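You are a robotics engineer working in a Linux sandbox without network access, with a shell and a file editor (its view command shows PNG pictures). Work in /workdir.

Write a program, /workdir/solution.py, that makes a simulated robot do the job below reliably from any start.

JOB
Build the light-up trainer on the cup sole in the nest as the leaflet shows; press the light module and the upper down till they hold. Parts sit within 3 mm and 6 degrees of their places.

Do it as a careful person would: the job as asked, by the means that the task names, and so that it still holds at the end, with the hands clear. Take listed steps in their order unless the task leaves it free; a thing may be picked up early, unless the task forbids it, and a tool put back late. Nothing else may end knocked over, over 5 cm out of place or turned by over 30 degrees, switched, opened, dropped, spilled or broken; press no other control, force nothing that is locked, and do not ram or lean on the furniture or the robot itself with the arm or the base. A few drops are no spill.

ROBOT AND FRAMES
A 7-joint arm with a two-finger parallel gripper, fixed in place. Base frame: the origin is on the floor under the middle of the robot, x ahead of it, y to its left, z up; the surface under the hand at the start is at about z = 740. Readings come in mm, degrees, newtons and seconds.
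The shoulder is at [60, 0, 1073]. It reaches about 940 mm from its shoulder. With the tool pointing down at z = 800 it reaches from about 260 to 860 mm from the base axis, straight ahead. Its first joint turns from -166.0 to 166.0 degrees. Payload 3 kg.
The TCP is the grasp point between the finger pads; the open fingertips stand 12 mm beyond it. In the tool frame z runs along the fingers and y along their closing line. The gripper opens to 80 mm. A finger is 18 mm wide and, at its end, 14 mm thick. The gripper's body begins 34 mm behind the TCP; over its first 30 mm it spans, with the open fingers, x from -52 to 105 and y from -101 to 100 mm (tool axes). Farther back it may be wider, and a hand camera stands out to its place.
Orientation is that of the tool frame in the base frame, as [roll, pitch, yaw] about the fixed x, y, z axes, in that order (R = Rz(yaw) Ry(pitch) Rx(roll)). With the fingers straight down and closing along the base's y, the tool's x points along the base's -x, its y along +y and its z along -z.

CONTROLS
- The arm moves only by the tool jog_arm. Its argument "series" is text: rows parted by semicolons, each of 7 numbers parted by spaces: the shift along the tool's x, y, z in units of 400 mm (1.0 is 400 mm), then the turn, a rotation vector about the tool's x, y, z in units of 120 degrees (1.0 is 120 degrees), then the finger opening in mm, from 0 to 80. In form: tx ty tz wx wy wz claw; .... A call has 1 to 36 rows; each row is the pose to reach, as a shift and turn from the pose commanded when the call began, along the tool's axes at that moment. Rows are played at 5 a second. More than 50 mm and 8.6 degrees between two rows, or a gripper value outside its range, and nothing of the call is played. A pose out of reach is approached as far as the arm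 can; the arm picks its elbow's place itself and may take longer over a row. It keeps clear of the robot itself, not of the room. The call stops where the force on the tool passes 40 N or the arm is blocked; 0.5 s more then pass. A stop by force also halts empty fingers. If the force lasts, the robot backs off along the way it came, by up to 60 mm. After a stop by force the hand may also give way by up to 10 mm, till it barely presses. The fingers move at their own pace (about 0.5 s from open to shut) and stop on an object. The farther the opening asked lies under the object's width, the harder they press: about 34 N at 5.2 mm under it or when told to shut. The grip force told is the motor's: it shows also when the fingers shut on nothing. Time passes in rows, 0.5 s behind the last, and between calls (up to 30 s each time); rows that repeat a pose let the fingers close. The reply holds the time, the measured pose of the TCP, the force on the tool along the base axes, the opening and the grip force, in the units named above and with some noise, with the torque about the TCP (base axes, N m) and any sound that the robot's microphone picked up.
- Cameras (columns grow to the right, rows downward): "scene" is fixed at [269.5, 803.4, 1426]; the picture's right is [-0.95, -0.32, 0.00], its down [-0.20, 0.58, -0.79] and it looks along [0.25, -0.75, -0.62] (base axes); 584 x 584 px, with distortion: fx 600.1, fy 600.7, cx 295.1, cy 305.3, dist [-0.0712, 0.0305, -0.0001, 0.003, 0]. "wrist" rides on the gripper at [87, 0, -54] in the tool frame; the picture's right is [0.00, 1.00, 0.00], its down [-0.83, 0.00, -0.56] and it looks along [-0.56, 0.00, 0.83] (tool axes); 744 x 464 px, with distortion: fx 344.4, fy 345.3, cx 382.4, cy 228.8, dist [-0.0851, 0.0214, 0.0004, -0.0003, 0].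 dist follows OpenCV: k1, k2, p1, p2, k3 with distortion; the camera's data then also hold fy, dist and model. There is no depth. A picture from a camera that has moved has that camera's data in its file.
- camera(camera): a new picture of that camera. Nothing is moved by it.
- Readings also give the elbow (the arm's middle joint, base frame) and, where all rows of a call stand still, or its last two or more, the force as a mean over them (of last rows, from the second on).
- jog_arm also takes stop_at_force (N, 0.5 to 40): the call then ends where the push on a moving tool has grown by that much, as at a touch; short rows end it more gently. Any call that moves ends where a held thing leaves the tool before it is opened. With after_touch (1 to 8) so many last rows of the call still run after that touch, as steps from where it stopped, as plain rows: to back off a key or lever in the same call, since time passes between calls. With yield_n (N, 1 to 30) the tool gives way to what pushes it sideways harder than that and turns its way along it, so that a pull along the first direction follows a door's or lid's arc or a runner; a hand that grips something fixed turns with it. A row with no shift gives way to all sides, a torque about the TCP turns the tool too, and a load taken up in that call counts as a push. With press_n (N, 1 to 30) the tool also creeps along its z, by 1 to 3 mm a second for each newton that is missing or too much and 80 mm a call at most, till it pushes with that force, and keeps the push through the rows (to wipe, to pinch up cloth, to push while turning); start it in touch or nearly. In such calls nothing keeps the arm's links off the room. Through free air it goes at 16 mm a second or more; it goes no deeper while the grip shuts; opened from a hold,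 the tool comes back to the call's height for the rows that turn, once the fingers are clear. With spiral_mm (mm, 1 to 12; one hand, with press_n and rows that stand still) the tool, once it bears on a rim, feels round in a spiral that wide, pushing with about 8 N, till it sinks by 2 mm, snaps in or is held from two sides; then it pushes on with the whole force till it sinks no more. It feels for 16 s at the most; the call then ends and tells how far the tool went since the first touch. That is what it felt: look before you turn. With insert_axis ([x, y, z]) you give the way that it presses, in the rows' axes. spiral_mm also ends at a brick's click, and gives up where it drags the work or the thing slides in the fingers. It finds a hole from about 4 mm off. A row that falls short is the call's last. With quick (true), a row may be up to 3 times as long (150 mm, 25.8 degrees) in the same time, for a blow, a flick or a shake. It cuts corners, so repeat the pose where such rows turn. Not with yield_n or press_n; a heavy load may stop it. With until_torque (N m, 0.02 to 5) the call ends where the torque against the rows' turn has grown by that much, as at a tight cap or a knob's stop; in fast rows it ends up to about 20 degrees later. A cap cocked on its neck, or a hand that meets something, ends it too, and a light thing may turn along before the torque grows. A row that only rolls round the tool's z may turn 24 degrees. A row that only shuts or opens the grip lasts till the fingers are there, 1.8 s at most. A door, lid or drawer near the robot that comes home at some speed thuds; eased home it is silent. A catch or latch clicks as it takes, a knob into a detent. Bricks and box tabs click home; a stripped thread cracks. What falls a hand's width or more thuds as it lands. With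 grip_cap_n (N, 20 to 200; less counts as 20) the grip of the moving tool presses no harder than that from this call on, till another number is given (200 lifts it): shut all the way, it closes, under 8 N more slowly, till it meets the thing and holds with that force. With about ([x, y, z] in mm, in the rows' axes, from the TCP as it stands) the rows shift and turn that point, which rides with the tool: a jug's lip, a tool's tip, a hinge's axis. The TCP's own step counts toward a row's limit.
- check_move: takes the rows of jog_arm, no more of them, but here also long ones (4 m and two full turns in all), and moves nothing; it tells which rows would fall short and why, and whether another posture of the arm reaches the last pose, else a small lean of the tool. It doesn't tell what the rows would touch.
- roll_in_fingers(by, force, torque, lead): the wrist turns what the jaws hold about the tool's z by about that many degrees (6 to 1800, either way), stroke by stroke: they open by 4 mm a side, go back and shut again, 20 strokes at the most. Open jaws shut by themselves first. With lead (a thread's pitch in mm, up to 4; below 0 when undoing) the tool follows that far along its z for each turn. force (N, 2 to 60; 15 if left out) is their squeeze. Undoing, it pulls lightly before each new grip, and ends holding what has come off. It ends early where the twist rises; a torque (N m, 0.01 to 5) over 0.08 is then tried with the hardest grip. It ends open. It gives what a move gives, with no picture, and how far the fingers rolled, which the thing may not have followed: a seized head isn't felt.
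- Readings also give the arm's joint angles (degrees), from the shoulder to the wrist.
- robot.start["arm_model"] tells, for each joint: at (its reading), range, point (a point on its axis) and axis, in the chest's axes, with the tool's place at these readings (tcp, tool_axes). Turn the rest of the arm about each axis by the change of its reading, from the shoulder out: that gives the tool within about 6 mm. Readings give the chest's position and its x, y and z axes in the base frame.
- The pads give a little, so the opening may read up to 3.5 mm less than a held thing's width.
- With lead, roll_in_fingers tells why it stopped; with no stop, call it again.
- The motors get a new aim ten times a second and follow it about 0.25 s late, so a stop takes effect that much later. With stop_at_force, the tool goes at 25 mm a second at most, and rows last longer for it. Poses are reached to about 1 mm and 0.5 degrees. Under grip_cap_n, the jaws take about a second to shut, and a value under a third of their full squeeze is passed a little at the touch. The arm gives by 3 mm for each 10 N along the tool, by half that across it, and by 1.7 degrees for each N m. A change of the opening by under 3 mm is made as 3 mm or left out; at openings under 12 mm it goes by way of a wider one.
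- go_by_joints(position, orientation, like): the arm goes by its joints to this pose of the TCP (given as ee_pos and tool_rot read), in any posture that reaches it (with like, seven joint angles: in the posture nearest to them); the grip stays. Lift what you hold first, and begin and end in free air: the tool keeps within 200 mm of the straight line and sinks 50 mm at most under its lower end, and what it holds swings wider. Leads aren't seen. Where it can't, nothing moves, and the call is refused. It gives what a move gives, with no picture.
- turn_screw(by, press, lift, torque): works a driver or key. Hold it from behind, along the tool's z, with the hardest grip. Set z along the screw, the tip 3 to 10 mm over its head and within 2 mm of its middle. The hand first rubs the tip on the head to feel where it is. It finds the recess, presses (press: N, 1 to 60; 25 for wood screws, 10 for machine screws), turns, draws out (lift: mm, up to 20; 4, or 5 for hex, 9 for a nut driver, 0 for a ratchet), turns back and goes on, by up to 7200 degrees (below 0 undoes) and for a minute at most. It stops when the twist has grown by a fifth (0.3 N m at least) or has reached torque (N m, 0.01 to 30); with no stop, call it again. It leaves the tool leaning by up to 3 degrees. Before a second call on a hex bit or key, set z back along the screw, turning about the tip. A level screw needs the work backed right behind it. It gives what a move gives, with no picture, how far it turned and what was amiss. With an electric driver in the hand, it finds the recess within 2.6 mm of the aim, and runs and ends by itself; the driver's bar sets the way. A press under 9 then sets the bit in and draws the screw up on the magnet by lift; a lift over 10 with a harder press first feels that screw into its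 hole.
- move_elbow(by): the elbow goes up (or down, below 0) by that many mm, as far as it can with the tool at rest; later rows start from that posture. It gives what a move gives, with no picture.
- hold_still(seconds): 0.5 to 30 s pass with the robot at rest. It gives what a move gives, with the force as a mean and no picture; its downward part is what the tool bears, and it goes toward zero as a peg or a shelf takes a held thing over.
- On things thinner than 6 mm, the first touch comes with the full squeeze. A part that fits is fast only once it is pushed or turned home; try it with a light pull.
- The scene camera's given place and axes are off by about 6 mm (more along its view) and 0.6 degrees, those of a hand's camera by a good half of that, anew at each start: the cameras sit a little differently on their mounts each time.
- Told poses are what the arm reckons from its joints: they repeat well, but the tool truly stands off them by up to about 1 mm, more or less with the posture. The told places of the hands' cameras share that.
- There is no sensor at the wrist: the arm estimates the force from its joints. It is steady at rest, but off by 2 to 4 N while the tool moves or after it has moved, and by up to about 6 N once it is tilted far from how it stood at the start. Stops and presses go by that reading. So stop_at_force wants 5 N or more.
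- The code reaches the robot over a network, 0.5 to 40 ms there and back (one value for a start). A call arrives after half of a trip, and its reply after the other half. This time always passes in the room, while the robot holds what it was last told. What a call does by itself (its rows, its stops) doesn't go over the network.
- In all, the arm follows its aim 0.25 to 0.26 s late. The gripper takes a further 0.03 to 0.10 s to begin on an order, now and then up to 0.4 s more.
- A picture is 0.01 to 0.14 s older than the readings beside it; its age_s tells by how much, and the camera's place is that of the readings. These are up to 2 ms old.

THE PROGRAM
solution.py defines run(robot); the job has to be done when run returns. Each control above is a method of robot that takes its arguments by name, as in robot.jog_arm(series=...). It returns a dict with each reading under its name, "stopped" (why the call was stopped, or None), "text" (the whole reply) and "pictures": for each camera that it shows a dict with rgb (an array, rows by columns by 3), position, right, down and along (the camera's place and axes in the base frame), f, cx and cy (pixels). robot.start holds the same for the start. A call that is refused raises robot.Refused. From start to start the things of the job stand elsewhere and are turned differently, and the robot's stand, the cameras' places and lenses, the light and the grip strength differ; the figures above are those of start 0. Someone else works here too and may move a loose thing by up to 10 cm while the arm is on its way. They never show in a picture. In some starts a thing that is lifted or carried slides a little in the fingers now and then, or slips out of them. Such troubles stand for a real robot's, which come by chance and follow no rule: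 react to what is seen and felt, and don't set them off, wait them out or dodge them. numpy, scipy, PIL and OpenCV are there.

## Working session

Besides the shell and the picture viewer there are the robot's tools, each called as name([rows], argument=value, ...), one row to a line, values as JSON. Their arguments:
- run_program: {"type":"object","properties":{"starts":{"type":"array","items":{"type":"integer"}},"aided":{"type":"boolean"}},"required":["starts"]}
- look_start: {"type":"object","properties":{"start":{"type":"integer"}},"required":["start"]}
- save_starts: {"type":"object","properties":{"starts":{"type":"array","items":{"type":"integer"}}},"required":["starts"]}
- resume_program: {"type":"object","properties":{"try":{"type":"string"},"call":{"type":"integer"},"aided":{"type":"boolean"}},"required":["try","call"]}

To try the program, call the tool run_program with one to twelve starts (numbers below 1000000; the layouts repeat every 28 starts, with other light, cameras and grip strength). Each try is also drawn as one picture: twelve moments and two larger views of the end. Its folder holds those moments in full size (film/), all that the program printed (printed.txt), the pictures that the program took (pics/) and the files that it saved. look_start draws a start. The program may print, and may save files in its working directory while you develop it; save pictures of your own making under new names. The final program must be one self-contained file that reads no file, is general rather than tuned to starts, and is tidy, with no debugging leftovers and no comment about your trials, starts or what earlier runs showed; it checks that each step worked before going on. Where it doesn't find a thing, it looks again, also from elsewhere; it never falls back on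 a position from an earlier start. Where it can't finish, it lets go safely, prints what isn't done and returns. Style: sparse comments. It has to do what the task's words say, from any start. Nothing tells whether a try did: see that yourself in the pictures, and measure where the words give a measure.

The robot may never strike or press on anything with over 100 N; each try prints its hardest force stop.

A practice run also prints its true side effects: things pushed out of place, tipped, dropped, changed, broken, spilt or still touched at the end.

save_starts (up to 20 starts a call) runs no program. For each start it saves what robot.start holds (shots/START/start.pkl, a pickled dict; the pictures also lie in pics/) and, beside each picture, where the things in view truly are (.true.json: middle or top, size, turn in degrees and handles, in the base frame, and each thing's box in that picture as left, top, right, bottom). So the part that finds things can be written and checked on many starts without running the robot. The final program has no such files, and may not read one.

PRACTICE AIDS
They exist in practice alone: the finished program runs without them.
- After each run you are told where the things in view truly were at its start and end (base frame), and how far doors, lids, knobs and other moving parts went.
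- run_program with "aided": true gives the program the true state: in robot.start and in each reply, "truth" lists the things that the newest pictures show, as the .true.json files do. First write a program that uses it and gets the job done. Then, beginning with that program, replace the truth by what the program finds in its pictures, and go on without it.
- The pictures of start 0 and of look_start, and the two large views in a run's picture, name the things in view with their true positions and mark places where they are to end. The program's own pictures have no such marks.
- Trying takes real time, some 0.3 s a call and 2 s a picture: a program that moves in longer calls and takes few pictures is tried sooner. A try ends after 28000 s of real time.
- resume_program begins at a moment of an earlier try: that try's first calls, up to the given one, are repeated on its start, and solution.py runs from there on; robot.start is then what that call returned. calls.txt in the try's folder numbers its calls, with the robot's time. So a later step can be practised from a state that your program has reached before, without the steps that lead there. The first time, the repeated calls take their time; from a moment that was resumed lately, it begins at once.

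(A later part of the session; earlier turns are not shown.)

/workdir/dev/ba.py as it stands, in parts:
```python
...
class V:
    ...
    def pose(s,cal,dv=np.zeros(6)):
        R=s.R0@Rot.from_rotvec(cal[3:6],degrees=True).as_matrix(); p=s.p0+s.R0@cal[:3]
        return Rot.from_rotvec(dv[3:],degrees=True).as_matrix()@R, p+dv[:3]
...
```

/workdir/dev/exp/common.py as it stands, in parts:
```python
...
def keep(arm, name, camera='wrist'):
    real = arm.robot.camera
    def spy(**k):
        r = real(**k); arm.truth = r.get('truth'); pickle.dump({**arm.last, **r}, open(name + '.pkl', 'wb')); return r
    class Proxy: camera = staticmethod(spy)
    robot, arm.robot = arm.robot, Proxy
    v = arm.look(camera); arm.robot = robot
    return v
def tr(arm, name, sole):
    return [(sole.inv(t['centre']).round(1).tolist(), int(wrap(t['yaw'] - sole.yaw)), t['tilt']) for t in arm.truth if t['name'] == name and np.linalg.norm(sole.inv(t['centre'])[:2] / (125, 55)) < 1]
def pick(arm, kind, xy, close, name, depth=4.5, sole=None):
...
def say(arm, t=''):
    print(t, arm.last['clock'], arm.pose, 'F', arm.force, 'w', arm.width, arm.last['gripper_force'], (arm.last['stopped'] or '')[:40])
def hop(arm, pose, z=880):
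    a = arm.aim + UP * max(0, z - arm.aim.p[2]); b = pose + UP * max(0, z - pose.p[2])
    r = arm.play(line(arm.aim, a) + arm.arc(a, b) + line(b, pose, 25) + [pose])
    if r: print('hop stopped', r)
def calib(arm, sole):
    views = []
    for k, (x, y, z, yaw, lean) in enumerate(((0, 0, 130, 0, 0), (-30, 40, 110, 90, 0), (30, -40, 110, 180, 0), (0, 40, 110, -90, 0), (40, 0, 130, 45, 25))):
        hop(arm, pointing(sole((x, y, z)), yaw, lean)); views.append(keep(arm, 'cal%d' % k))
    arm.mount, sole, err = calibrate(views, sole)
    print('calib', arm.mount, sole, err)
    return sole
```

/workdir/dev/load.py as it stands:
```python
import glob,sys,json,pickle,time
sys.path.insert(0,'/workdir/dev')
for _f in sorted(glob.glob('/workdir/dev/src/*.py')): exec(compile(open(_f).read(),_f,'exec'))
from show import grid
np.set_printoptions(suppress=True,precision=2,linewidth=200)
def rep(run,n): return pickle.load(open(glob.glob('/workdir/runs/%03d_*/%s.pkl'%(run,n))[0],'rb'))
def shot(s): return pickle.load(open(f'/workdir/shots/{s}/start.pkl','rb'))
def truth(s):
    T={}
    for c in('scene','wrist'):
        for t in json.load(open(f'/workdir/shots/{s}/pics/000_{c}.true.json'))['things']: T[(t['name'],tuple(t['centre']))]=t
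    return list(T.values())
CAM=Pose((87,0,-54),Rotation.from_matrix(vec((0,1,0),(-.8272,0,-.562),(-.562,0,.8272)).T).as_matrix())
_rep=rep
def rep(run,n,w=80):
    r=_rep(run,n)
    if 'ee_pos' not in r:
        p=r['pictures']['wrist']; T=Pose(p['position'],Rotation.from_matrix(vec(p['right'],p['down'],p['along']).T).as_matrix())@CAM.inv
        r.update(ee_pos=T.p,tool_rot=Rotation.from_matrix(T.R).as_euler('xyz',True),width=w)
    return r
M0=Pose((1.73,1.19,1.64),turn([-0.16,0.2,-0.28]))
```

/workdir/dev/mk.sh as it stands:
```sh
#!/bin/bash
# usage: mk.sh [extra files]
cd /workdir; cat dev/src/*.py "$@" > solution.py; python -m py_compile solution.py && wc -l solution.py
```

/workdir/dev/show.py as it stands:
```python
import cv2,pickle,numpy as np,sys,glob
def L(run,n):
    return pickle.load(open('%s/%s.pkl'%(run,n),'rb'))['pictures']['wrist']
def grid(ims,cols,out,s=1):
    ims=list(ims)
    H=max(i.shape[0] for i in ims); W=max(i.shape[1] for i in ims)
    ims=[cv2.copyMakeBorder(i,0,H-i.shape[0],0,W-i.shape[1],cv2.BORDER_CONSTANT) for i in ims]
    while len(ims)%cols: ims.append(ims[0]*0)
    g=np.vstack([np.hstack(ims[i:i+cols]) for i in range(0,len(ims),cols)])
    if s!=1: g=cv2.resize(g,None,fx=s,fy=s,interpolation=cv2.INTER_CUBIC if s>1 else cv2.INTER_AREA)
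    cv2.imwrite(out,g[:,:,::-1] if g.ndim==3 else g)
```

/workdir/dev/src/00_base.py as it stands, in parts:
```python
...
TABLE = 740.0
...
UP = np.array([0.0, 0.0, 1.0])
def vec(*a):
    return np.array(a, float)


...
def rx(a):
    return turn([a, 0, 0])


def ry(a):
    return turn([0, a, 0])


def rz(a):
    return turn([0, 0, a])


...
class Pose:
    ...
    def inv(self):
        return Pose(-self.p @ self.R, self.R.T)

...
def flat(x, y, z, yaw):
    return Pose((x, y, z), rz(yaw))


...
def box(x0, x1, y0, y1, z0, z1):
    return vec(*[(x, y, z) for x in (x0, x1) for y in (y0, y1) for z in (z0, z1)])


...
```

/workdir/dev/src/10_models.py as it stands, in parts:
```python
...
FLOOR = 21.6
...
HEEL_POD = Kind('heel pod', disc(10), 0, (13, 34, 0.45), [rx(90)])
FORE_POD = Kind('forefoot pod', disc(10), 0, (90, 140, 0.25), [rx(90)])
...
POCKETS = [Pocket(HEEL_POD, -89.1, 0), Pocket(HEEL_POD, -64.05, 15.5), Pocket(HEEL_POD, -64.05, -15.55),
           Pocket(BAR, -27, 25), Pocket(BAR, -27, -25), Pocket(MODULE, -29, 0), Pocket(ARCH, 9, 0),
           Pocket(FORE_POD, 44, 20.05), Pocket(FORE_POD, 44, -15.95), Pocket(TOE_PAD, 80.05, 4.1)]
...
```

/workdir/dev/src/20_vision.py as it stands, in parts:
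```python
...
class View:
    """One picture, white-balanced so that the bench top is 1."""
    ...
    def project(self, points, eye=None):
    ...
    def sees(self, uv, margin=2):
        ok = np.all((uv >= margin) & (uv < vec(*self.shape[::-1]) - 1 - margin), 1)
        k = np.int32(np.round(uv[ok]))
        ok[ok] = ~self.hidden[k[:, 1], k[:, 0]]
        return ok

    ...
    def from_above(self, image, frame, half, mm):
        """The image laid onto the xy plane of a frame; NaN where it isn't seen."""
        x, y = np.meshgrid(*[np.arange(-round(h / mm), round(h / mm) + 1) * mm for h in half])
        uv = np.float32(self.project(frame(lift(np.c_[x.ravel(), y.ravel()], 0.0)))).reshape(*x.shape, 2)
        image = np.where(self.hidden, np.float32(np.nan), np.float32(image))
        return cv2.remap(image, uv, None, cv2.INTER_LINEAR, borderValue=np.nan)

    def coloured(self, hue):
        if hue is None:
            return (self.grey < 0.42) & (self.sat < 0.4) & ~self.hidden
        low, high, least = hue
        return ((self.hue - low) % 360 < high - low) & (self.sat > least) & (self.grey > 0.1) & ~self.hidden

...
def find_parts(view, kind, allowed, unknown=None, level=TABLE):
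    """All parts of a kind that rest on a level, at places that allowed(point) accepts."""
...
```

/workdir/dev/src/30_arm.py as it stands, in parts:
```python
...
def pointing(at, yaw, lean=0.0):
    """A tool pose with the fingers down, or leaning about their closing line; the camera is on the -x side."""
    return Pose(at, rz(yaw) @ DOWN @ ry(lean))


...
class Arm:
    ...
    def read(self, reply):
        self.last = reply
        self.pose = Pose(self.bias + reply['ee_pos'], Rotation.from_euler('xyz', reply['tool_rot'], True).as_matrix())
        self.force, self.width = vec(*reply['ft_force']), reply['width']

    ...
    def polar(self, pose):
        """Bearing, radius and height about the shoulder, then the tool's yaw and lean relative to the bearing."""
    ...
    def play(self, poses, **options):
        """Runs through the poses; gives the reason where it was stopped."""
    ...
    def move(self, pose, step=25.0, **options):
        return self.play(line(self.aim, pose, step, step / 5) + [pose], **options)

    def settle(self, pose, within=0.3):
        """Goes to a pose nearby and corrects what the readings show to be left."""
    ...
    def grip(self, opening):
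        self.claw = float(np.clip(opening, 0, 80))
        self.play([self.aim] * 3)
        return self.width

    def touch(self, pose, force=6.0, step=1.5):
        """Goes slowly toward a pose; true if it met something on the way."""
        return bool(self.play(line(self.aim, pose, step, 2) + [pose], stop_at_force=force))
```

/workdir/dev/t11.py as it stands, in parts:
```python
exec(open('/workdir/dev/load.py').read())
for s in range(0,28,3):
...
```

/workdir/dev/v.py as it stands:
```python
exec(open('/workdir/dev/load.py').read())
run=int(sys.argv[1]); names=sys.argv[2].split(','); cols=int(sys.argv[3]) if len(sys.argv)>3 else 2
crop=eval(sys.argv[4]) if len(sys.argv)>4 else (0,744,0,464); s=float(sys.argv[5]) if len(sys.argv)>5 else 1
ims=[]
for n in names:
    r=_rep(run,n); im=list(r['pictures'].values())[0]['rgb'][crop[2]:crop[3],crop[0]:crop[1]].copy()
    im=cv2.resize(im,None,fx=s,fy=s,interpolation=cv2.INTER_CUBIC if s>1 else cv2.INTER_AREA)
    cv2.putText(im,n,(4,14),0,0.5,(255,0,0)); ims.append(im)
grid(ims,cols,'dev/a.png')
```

```bash
cd /workdir; cut -c1-190 runs/013_start0/printed.txt | head -22; tail -1 runs/013_start0/calls.txt
```

```text
calib (1.8 1.1 1.5 | -0.2 0.2 -0.3) (609.7 47.7 761.5 | 0.0 0.0 -90.0) 0.16138810326983627
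heel pod 41.0 (715.3 -19.1 763.8 | 179.9 0.4 -90.0) F [-0.1  1.3 -0.3] w 17.6 34.1 
 err [ 0.46  0.62 -2.04] tip [-70.51   0.6    9.74]
  [([-73.3, 1.3, 6.5], -13, 0)]
 pushed 56.5 (609.7 117.9 775.5 | -179.9 0.2 -89.9) F [ 0.1 -0.3 -0.4] w 0.0 26.3 
[-70.27   0.07   2.04]
  [([-89.3, 1.3, 5.5], -18, 56)]
heel pod 71.7 (790.7 -174.8 763.5 | -179.9 0.1 -165.0) F [-0.7  0.5  0.1] w 17.6 34.1 
 err [ 0.23 -0.66  1.82] tip [-63.97  15.11  13.36]
  [([-87.3, 0.3, 4.5], -14, 44), ([-64.3, 16.3, 2.5], -171, 13)]
heel pod 92.0 (520.3 -209.1 763.5 | -179.9 0.2 165.4) F [-0.5  0.6 -0.3] w 17.3 34.4 
 err [0.64 0.29 2.59] tip [-63.51 -15.4   14.1 ]
  [([-88.3, 0.3, 4.5], -19, 46), ([-63.3, 15.3, 0.5], -171, 0), ([-64.3, -14.7, 2.5], -131, 10)]
light bar 110.8 (585.4 -124.2 762.8 | -179.8 0.2 174.9) F [-1.4  0.6  0.1] w 28.8 33.2 
 err [ 0.41  0.26 -2.14] tip [-26.61  21.83   8.63]
  [([-27.3, 25.3, 0.5], -179, 0)]
light bar 128.4 (490.1 -316.0 763.3 | -179.9 0.1 115.1) F [-0.7  0.2  0.8] w 28.8 32.8 
 err [ 0.4  -0.6  -1.87] tip [-26.67 -22.6    9.47]
  [([-27.3, 24.3, 0.5], 179, 0), ([-26.3, -25.7, 0.5], 0, 0)]
light module 148.3 (481.2 123.6 763.1 | 179.6 0.1 157.2) F [-1.2  0.5  0. ] w 26.9 33.3 
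 err [-0.37  0.55 -3.04] tip [-29.28   0.58   8.09]
  [([-29.3, 0.3, 2.5], 179, 0)]
175 259.7 s camera
```

```bash
cd /workdir; cat > dev/exp/e4.py <<'E'
def exact(arm, pose):
    arm.move(pose); off = np.zeros(3)
    for k in range(6):
        e = arm.pose.p - pose.p
        if np.linalg.norm(e[:2]) < 0.3: break
        off -= 0.6 * e
        arm.play([pose + off + 2.5 * UP, pose + off, pose + off])
    return k
def run(robot):
    arm = Arm(robot)
    sole = calib(arm, flat(610, 48, TABLE + FLOOR, -90))
    tip = lambda: sole.inv(arm.pose((0, 0, 12)))
    G, held, w = pick(arm, FORE_POD, (468, -222), 90, 'pre', 3.7)
    S = min([sole @ flat(*POCKETS[8].at, 7.5, a) for a in (0, 180)], key=lambda s: abs(arm.polar(s @ G)[3] - 45))
    T = Pose((S @ held.inv).p, (S @ G).R)
    hop(arm, T + 30 * UP, 840)
    for d in ((0, 0), (1, 0), (0, 1), (-1, 0), (0, -1), (1.6, 0), (0, 1.6), (-1.6, 0), (0, -1.6), (2.5, 0), (0, -2.5)):
        k = exact(arm, T + sole.R @ vec(*d, 11.7)); e = sole.R.T @ (arm.pose.p - T.p)
        arm.grip(w + 6); arm.move(T + 45 * UP); keep(arm, 'x'); a = tr(arm, 'forefoot pod', sole)
        b = ''
        if a[0][2] > 2 or a[0][0][2] > 2:
            arm.grip(0); arm.move(T + 12 * UP); arm.touch(T - 5 * UP); arm.move(T + 45 * UP); keep(arm, 'x'); b = tr(arm, 'forefoot pod', sole)
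        print(d, k, e, a, b)
        arm.claw = w + 6; arm.move(T + 10 * UP); arm.settle(T - 7 * UP); arm.grip(w - 7); arm.move(T + 12 * UP)
    arm.grip(w + 6)
    G, held, w = pick(arm, HEEL_POD, (715, -16), 0, 'pre', 3.7)
    S = min([sole @ flat(*POCKETS[0].at, 7.5, a) for a in (0, 180)], key=lambda s: abs(arm.polar(s @ G)[3] - 45))
    T = Pose((S @ held.inv).p, (S @ G).R)
    hop(arm, T + 30 * UP, 840)
    k = exact(arm, T + 12.5 * UP); e = sole.R.T @ (arm.pose.p - T.p); say(arm)
    keep(arm, 'before')
    arm.grip(w + 4); arm.move(T + 45 * UP); keep(arm, 'after'); print(k, e, tr(arm, 'heel pod', sole))
E
dev/mk.sh dev/exp/common.py dev/exp/e4.py
```

```text
796 solution.py
```

run_program(starts=[0], aided=true)

```text
start 0: the program ran to its end; ended at 287 s after 240 calls; force stops 3, the hardest at 51 N; side effects: none; picture: runs/014_start0/film.png
truly, at the start (base frame, mm): heel pod middle [715.0, -16.0, 747.0], turned -103.0 degrees; heel pod middle [791.0, -176.0, 747.0], turned 96.0 degrees; heel pod middle [521.0, -209.0, 747.0], turned 138.0 degrees; forefoot pod middle [468.0, -222.0, 747.0], turned -56.0 degrees; forefoot pod middle [645.0, -246.0, 747.0], turned -31.0 degrees; light bar middle [589.0, -125.0, 747.0], turned 85.0 degrees; light bar middle [489.0, -314.0, 747.0], turned -155.0 degrees; arch support middle [769.0, -222.0, 747.0], turned -67.0 degrees; toe pad middle [741.0, 45.0, 748.0], turned 159.0 degrees; midsole middle [471.0, 299.0, 744.0], turned 91.0 degrees; light module middle [481.0, 123.0, 747.0], turned 67.0 degrees; lasted upper middle [675.0, 348.0, 774.0], turned 114.0 degrees; side ring middle [549.0, -560.0, 750.0], turned -92.0 degrees
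truly, at the end (base frame, mm): heel pod middle [610.0, 135.0, 764.0], turned -104.0 degrees; heel pod middle [521.0, -209.0, 747.0], turned 138.0 degrees; light bar middle [589.0, -125.0, 747.0], turned 85.0 degrees; light bar middle [489.0, -314.0, 747.0], turned -155.0 degrees; toe pad middle [741.0, 45.0, 748.0], turned 159.0 degrees; midsole middle [471.0, 299.0, 744.0], turned 91.0 degrees; light module middle [481.0, 123.0, 747.0], turned 67.0 degrees; lasted upper middle [675.0, 348.0, 774.0], turned 114.0 degrees; cup sole middle [611.0, 46.0, 766.0], turned -90.0 degrees; leaflet middle [932.0, 23.0, 873.0], turned -90.0 degrees
calib (1.9 1.0 1.6 | -0.2 0.1 -0.3) (609.8 47.7 761.4 | 0.0 0.0 -90.0) 0.12657838756074904
(0, 0) 3 [-0.22  0.11 11.81] [([43.7, -15.8, 0.6], 33, 0)] 
(1, 0) 2 [ 1.12 -0.08 11.6 ] [([45.7, -15.8, 0.6], 34, 0)] 
(0, 1) 4 [-0.01  0.87 12.17] [([44.7, -15.8, 4.6], 28, 36)] [([44.7, -15.8, 4.6], 27, 33)]
(-1, 0) 2 [-0.98  0.25 11.71] [([43.7, -15.8, 4.6], 37, 34)] [([43.7, -15.8, 4.6], 36, 33)]
(0, -1) 4 [ 0.08 -1.16 11.78] [([44.7, -15.8, 3.6], 31, 20)] [([44.7, -15.8, 2.6], 31, 15)]
(1.6, 0) 5 [ 1.83  0.   11.19] [([44.7, -15.8, 4.6], 39, 37)] [([44.7, -15.8, 4.6], 39, 36)]
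(0, 1.6) 2 [ 0.07  1.42 11.54] [([27.7, -24.8, 9.6], 176, 90)] [([28.7, -24.8, 9.6], 177, 90)]
(-1.6, 0) 5 [-1.67 -0.05 11.79] [([31.7, -24.8, 9.6], 179, 90)] [([31.7, -24.8, 9.6], 179, 90)]
(0, -1.6) 5 [-0.29 -1.66 11.6 ] [([44.7, -15.8, 4.6], 38, 32)] [([44.7, -15.8, 4.6], 38, 31)]
(2.5, 0) 0 [ 2.67  0.17 11.52] [([44.7, -15.8, 4.6], 31, 36)] [([44.7, -15.8, 4.6], 32, 33)]
(0, -2.5) 2 [-0.16 -2.67 12.23] [([44.7, -16.8, 3.6], 38, 21)] [([44.7, -16.8, 3.6], 38, 20)]
 284.4 (608.9 136.7 797.2 | -179.9 0.0 -89.9) F [0.4 0.4 0.2] w 17.9 20.7 
5 [ 0.1  -0.79 12.51] [([-87.3, 0.3, 2.6], -14, 8)]
```

```bash
cd /workdir; cat > dev/exp/e5.py <<'E'
def run(robot):
    arm = Arm(robot)
    sole = calib(arm, flat(610, 48, TABLE + FLOOR, -90))
    tip = lambda: sole.inv(arm.pose((0, 0, 12)))
    R = (sole @ pointing((0, 0, 0), 0)).R
    at = lambda x, y, z: Pose(sole((x, y, z + 12)), R)
    hop(arm, at(-60, 0, 40), 830)
    for z in (17, 11, 6):
        for w in (17, 20.3, 24):
            arm.grip(w + 6); arm.grip(w)
            arm.move(at(-62, 0, z))
            arm.touch(at(-95, 0, z), 5.5, 2); print(z, arm.width, tip(), bool(arm.last['stopped']))
            arm.move(at(-62, 0, z)); arm.move(at(-62, 0, 12))
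    arm.move(at(-62, 0, 50))
    arm.claw = 60
    hop(arm, pointing((715, -16, 820), 0))
    v = keep(arm, 'pre')
    part = min(find_parts(v, HEEL_POD, lambda p: True), key=lambda p: np.linalg.norm(p.pose.p[:2] - (715, -16)))
    P = flat(*part.pose.p, -90); G = pointing((6, 0, 15.8), 0)
    arm.claw = 34; hop(arm, P @ G + 25 * UP, 820); arm.settle(P @ G); arm.grip(13); say(arm)
    o = (P.inv @ arm.pose).p[0]; print('offset', o)
    hop(arm, at(-68, 0, 45), 830); keep(arm, 'hov')
    arm.settle(at(-68, 0, 12.5))
    arm.touch(at(-88.6 + o, 0, 12.5), 5.5, 2); say(arm, 'back'); print(tip()); keep(arm, 'back'); print(tr(arm, 'heel pod', sole))
    arm.touch(arm.aim - 7 * UP, 6); say(arm, 'down'); print(tip()); keep(arm, 'down'); print(tr(arm, 'heel pod', sole))
    arm.grip(20.4); say(arm, 'open'); keep(arm, 'open'); print(tr(arm, 'heel pod', sole))
    arm.move(arm.aim + sole.R @ vec(14, 0, 0), 4); say(arm); arm.grip(26)
    arm.move(arm.aim + 40 * UP); keep(arm, 'after'); print(tr(arm, 'heel pod', sole), tr(arm, 'cup sole', sole))
E
dev/mk.sh dev/exp/common.py dev/exp/e5.py
```

```text
792 solution.py
```

run_program(starts=[0], aided=true)

```text
start 0: the program ran to its end; ended at 138 s after 91 calls; force stops 0; side effects: none; picture: runs/015_start0/film.png
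truly, at the start (base frame, mm): heel pod middle [715.0, -16.0, 747.0], turned -103.0 degrees; heel pod middle [791.0, -176.0, 747.0], turned 96.0 degrees; heel pod middle [521.0, -209.0, 747.0], turned 138.0 degrees; forefoot pod middle [468.0, -222.0, 747.0], turned -56.0 degrees; forefoot pod middle [645.0, -246.0, 747.0], turned -31.0 degrees; light bar middle [589.0, -125.0, 747.0], turned 85.0 degrees; light bar middle [489.0, -314.0, 747.0], turned -155.0 degrees; arch support middle [769.0, -222.0, 747.0], turned -67.0 degrees; toe pad middle [741.0, 45.0, 748.0], turned 159.0 degrees; midsole middle [471.0, 299.0, 744.0], turned 91.0 degrees; light module middle [481.0, 123.0, 747.0], turned 67.0 degrees; lasted upper middle [675.0, 348.0, 774.0], turned 114.0 degrees; side ring middle [549.0, -560.0, 750.0], turned -92.0 degrees
truly, at the end (base frame, mm): heel pod middle [610.0, 136.0, 764.0], turned -101.0 degrees; heel pod middle [791.0, -176.0, 747.0], turned 96.0 degrees; heel pod middle [521.0, -209.0, 747.0], turned 138.0 degrees; forefoot pod middle [468.0, -222.0, 747.0], turned -56.0 degrees; light bar middle [589.0, -125.0, 747.0], turned 85.0 degrees; light bar middle [489.0, -314.0, 747.0], turned -155.0 degrees; toe pad middle [741.0, 45.0, 748.0], turned 159.0 degrees; midsole middle [471.0, 299.0, 744.0], turned 91.0 degrees; light module middle [481.0, 123.0, 747.0], turned 67.0 degrees; lasted upper middle [675.0, 348.0, 774.0], turned 114.0 degrees; cup sole middle [610.0, 46.0, 766.0], turned -90.0 degrees; leaflet middle [932.0, 23.0, 873.0], turned -90.0 degrees
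calib (1.8 1.2 1.5 | -0.2 0.2 -0.3) (609.7 47.7 761.6 | 0.0 0.0 -90.0) 0.15338769429916527
17 17.0 [-82.89  -0.17  17.23] True
17 19.8 [-79.27  -0.07  16.53] True
17 23.0 [-74.85  -0.02  17.23] True
11 16.3 [-83.67  -0.2   11.33] True
11 20.5 [-78.24   0.21  10.73] True
11 24.0 [-73.33  -0.12  11.23] True
6 17.0 [-82.95  -0.03   6.03] True
6 19.8 [-78.89   0.27   5.43] True
6 24.3 [-72.93   0.27   6.33] True
 121.5 (715.1 -21.3 763.3 | 179.9 0.3 89.9) F [-0.5 -0.4  0.2] w 17.6 34.1 
offset 5.76747831987222
back 131.3 (609.6 129.8 786.6 | -179.9 -0.1 89.9) F [-0.3 -2.4 -0.1] w 17.6 34.2 
[-82.12  -0.12  13.07]
[([-87.3, 0.3, 10.4], -13, 0)]
down 132.6 (609.7 129.8 785.9 | -179.9 -0.1 89.9) F [-1.4 -0.2 -1.2] w 17.6 34.4 stopped in row 4: the force on the tool 
[-82.08   0.02  12.33]
[([-87.3, 0.3, 9.4], -13, 0)]
open 133.8 (609.8 129.9 785.7 | -180.0 0.3 89.9) F [-1.2  0.  -1.1] w 18.9 0.1 
[([-89.3, 0.3, 2.4], -12, 13)]
 135.3 (609.4 116.5 785.3 | 179.9 0.3 89.9) F [-1.3  0.5  0.5] w 20.5 0.0 
[([-88.3, 0.3, 2.4], -11, 7)] [([1.7, 0.3, 4.4], 0, 0)]
```

```bash
cd /workdir; cat > dev/exp/e6.py <<'E'
def run(robot):
    arm = Arm(robot)
    sole = calib(arm, flat(610, 48, TABLE + FLOOR, -90))
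    tip = lambda: sole.inv(arm.pose((0, 0, 12)))
    R = (sole @ pointing((0, 0, 0), 0)).R
    at = lambda x, y, z: Pose(sole((x, y, z + 12)), R)
    xy = (715, -16)
    for n, o in enumerate((7, 8, 8.7, 9.5, 7.3)):
        arm.claw = 60
        hop(arm, Pose((*xy, 820), R), 820)
        v = keep(arm, 'pre')
        part = min(find_parts(v, HEEL_POD, lambda p: True), key=lambda p: np.linalg.norm(p.pose.p[:2] - xy)); xy = part.pose.p[:2]
        P = flat(*part.pose.p, -90); G = pointing((o, 0, 15.5), 0)
        arm.claw = 34; hop(arm, P @ G + 25 * UP, 800); arm.settle(P @ G); o = (P.inv @ arm.pose).p[0]; arm.grip(13)
        w = arm.width; arm.move(arm.aim + 40 * UP); v = keep(arm, 'h%d' % n)
        print('offset', o, w, arm.width, part.pose, [t for t in arm.truth if t['name'] == 'heel pod' and t['centre'][2] > 760])
        if n < 4:
            arm.move(P @ G); arm.grip(34); arm.move(arm.aim + 30 * UP)
    hop(arm, at(-68, 0, 45), 830); keep(arm, 'hov')
    arm.move(at(-74, 0, 12.5))
    arm.touch(at(-86, 0, 12.5), 5.5, 1.5); say(arm, 'back'); print(tip()); keep(arm, 'back'); print(tr(arm, 'heel pod', sole))
    P = arm.pose + sole.R[:, 0] * 0.8
    arm.touch(P - 7 * UP, 6); say(arm, 'down'); print(tip()); keep(arm, 'down'); print(tr(arm, 'heel pod', sole))
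    arm.grip(19.6); say(arm, 'open'); keep(arm, 'open'); print(tr(arm, 'heel pod', sole))
    arm.move(arm.aim + sole.R @ vec(14, 0, 0), 4); say(arm)
    arm.move(arm.aim + 30 * UP); keep(arm, 'after'); print(tr(arm, 'heel pod', sole), tr(arm, 'cup sole', sole))
    arm.grip(0); arm.move(at(-86, 0, 18)); arm.touch(at(-86, 0, 4), 7); print(tip()); arm.move(at(-80, 0, 40)); keep(arm, 'after2'); print(tr(arm, 'heel pod', sole), tr(arm, 'cup sole', sole))
E
dev/mk.sh dev/exp/common.py dev/exp/e6.py
```

```text
791 solution.py
```

run_program(starts=[0], aided=true)

```text
start 0: the program ran to its end; ended at 108 s after 86 calls; force stops 0; side effects: none; picture: runs/016_start0/film.png
truly, at the start (base frame, mm): heel pod middle [715.0, -16.0, 747.0], turned -103.0 degrees; heel pod middle [791.0, -176.0, 747.0], turned 96.0 degrees; heel pod middle [521.0, -209.0, 747.0], turned 138.0 degrees; forefoot pod middle [468.0, -222.0, 747.0], turned -56.0 degrees; forefoot pod middle [645.0, -246.0, 747.0], turned -31.0 degrees; light bar middle [589.0, -125.0, 747.0], turned 85.0 degrees; light bar middle [489.0, -314.0, 747.0], turned -155.0 degrees; arch support middle [769.0, -222.0, 747.0], turned -67.0 degrees; toe pad middle [741.0, 45.0, 748.0], turned 159.0 degrees; midsole middle [471.0, 299.0, 744.0], turned 91.0 degrees; light module middle [481.0, 123.0, 747.0], turned 67.0 degrees; lasted upper middle [675.0, 348.0, 774.0], turned 114.0 degrees; side ring middle [549.0, -560.0, 750.0], turned -92.0 degrees
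truly, at the end (base frame, mm): heel pod middle [610.0, 135.0, 762.0], turned -102.0 degrees; heel pod middle [521.0, -209.0, 747.0], turned 138.0 degrees; forefoot pod middle [468.0, -222.0, 747.0], turned -56.0 degrees; light bar middle [489.0, -314.0, 747.0], turned -155.0 degrees; toe pad middle [741.0, 45.0, 748.0], turned 159.0 degrees; midsole middle [471.0, 299.0, 744.0], turned 91.0 degrees; light module middle [481.0, 123.0, 747.0], turned 67.0 degrees; lasted upper middle [675.0, 348.0, 774.0], turned 114.0 degrees; cup sole middle [611.0, 46.0, 766.0], turned -90.0 degrees; leaflet middle [932.0, 23.0, 873.0], turned -90.0 degrees
calib (1.9 1.0 1.6 | -0.2 0.2 -0.3) (609.8 47.7 761.4 | 0.0 0.0 -90.0) 0.15043515705286367
offset 6.1865415004059585 17.6 17.6 (714.5 -16.1 747.5 | 0.0 0.0 0.0) [{'name': 'heel pod', 'centre': [714.0, -16.0, 787.0], 'size': [20.0, 20.0, 15.0], 'yaw': -103.0, 'tilt': 0, 'foot_top_z': [780.0, 795.0]}]
offset 7.948656878174653 17.6 17.6 (714.5 -16.2 747.5 | 0.0 0.0 0.0) [{'name': 'heel pod', 'centre': [715.0, -17.0, 788.0], 'size': [20.0, 20.0, 15.0], 'yaw': -103.0, 'tilt': 0, 'foot_top_z': [781.0, 796.0]}]
offset 8.348880797262336 17.6 17.6 (714.6 -15.7 747.5 | 0.0 0.0 0.0) [{'name': 'heel pod', 'centre': [715.0, -16.0, 788.0], 'size': [20.0, 20.0, 15.0], 'yaw': -103.0, 'tilt': 0, 'foot_top_z': [781.0, 796.0]}]
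offset 9.338093413777155 17.6 17.6 (714.9 -16.2 747.5 | 0.0 0.0 0.0) [{'name': 'heel pod', 'centre': [715.0, -16.0, 788.0], 'size': [20.0, 20.0, 15.0], 'yaw': -102.0, 'tilt': 0, 'foot_top_z': [781.0, 796.0]}]
offset 6.249832317975503 17.6 17.6 (714.8 -16.1 747.5 | 0.0 0.0 0.0) [{'name': 'heel pod', 'centre': [715.0, -17.0, 788.0], 'size': [20.0, 20.0, 15.0], 'yaw': -102.0, 'tilt': 0, 'foot_top_z': [780.0, 795.0]}]
back 96.9 (609.6 130.3 786.0 | -179.8 0.1 89.9) F [-1.9  0.4 -0.7] w 17.6 33.8 stopped in row 9: the force on the tool 
[-82.56  -0.11  12.62]
[([-88.3, 0.3, 9.6], -12, 0)]
down 98.3 (609.8 129.8 785.6 | -179.8 0.1 89.9) F [-2.  -0.6 -1.1] w 17.6 33.7 stopped in row 4: the force on the tool 
[-82.12   0.04  12.23]
[([-88.3, 0.3, 8.6], -12, 0)]
open 99.4 (609.9 130.0 785.4 | -179.8 0.1 89.8) F [-1.9 -0.1 -1.1] w 17.9 0.0 
[([-88.3, 0.3, 0.6], -12, 0)]
 101.0 (610.0 115.8 785.3 | -179.8 0.1 89.8) F [-0.8  0.8  0.2] w 20.8 0.1 
[([-87.3, 0.3, 0.6], -12, 0)] [([1.7, 1.2, 4.6], 0, 0)]
[-86.09   0.1    8.86]
[([-87.3, 0.3, 0.6], -12, 0)] [([1.7, 1.2, 4.6], 0, 0)]
```

```bash
cd /workdir; ls runs/006_start0/*.pkl | xargs -n1 basename | tr '\n' ' '; python dev/v.py 6 up00,up01,up02,up03,up04,up05,up06,up07,up08,up09,up10,up11,up12,up13,up14,up15 4 "(0,744,0,464)" 0.66
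```

```text
mid0.pkl mid1.pkl mid2.pkl mid3.pkl up00.pkl up01.pkl up02.pkl up03.pkl up04.pkl up05.pkl up06.pkl up07.pkl up08.pkl up09.pkl up10.pkl up11.pkl up12.pkl up13.pkl up14.pkl up15.pkl w0.pkl w10.pkl w20.pkl w30.pkl w40.pkl w60.pkl 
```

View /workdir/dev/a.png

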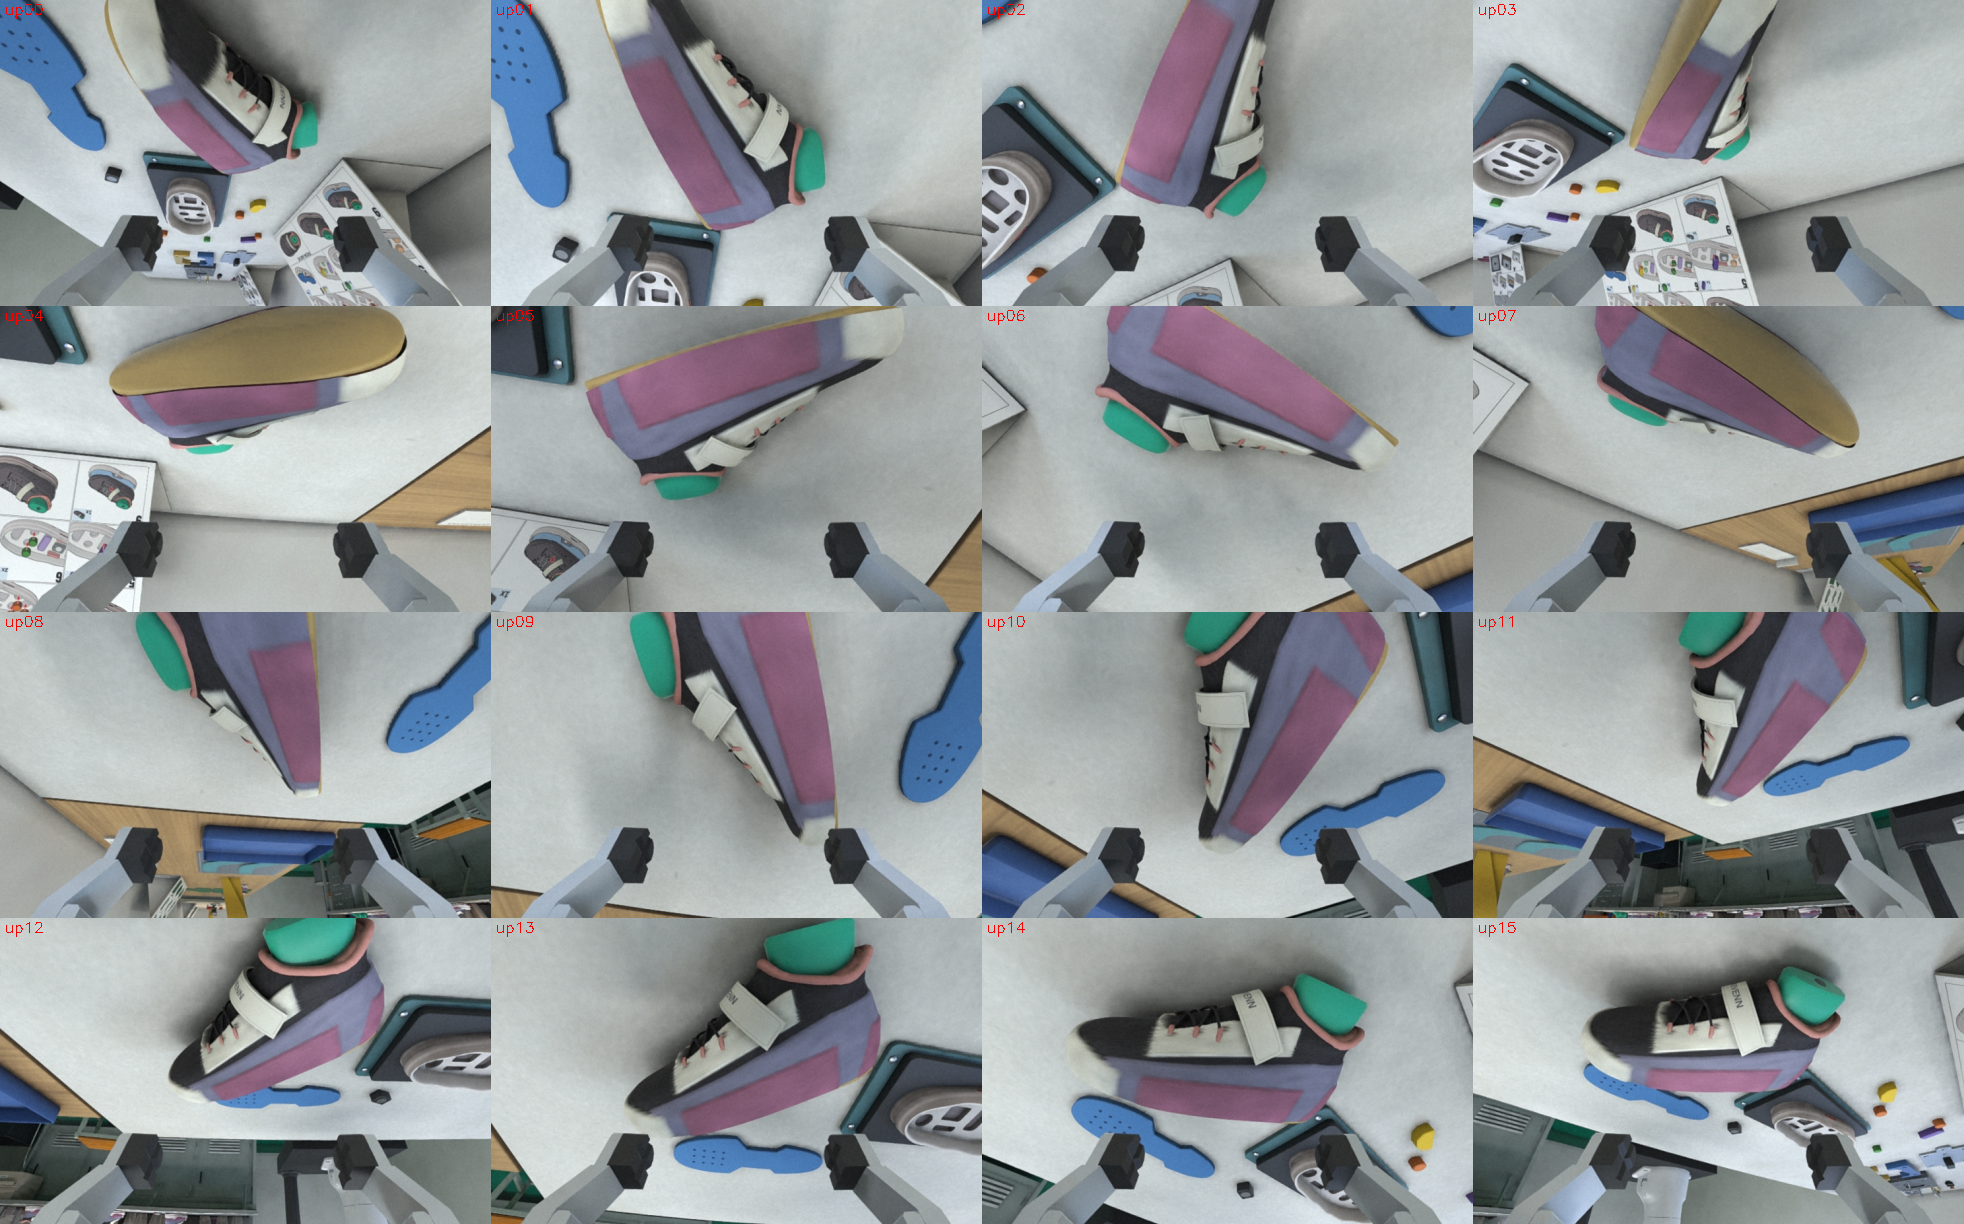

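```bash
cd /workdir; cat > dev/t12.py <<'E'
exec(open('/workdir/dev/load.py').read())
# crops of the upper in all starts
ims=[]
for s in range(28):
    r=shot(s); t=[t for t in truth(s) if t['name']=='lasted upper']
    if not t: print(s,'none'); ims.append(np.zeros((200,200,3),np.uint8)); continue
    t=t[0]; best=None
    for c in('scene','wrist'):
        v=View(r,c); uv=v.project(vec(*t['centre']))
        if v.sees(uv,20)[0] and (best is None or c=='wrist'): best=v
    if best is None: print(s,'edge'); ims.append(np.zeros((200,200,3),np.uint8)); continue
    F=flat(*t['centre'][:2],790,t['yaw'])
    im=np.dstack([best.from_above(best.pic['rgb'][:,:,k],F,(150,150),1.5) for k in range(3)])
    im=np.uint8(np.nan_to_num(im))[::-1].copy(); cv2.putText(im,'%d %d'%(s,t['tilt']),(2,12),0,0.45,(255,0,0)); ims.append(im)
grid(ims,7,'dev/a.png',1.2)
E
python dev/t12.py
```

```text
(no output)
```

View /workdir/dev/a.png

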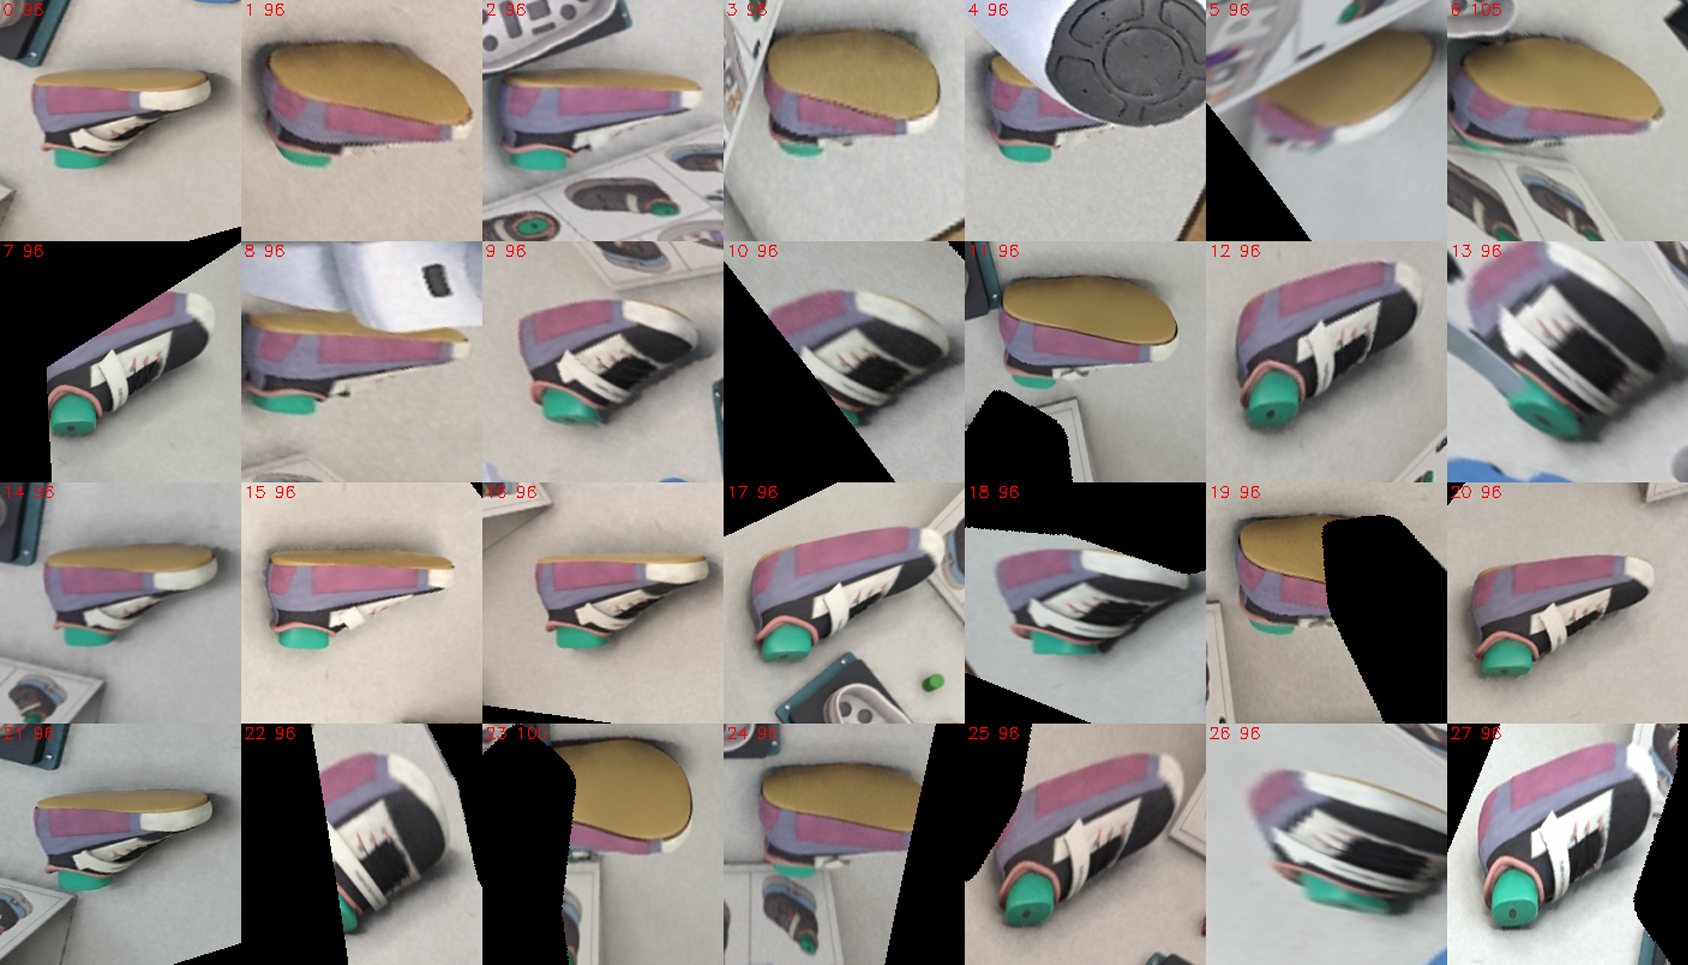

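```bash
cd /workdir; cat > dev/t13.py <<'E'
exec(open('/workdir/dev/load.py').read())
V=[View(rep(6,'up%02d'%k),'wrist',M0) for k in range(16)]
U=Pose((675,348,774),rz(114)@ry(-4.6)@rx(96))
# slices: project mean colour
ims=[]
g=np.mgrid[-115:-20:1.,-45:45:1.,15:70:1.].reshape(3,-1).T
P=U(g)
votes=np.zeros(len(g)); out=np.zeros(len(g))
for v in V:
    uv=v.project(P); ok=v.sees(uv); k=np.int32(uv[ok].round())
    green=v.coloured((150,180,0.4)); bg=(v.sat<0.15)&(v.grey>0.5)
    votes[ok]+=green[k[:,1],k[:,0]]; out[ok]+=bg[k[:,1],k[:,0]]
S=((votes>=7)&(out<1)).reshape(95,90,55)
for z in range(10,55,4):
    x,y=S[:,:,z].nonzero()
    if len(x): print(z+15,x.min()-115,x.max()-115,y.min()-45,y.max()-45,len(x))
ims=[]
for k in (1,5,9,13,14,15):
    v=V[k]; im=v.pic['rgb'].copy()
    B=U(box(-109,109,-41.5,41.5,-58,58)); uv=np.int32(v.project(B))
    for a in range(8):
        for b in (1,2,4):
            if a^b>a:
                L=np.int32(v.project(np.linspace(B[a],B[a^b],20))); cv2.polylines(im,[L],False,(255,0,0),1)
    ims.append(im)
grid(ims,3,'dev/a.png',0.85)
E
python dev/t13.py
```

```text
29 -75 -41 15 32 152
33 -84 -37 7 30 384
37 -91 -35 -1 27 539
41 -93 -38 -4 25 639
45 -96 -37 -6 22 751
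49 -99 -35 -10 20 820
53 -99 -34 -23 17 889
57 -92 -35 -27 14 850
61 -81 -47 -14 3 149
65 -74 -48 -19 -15 13
```

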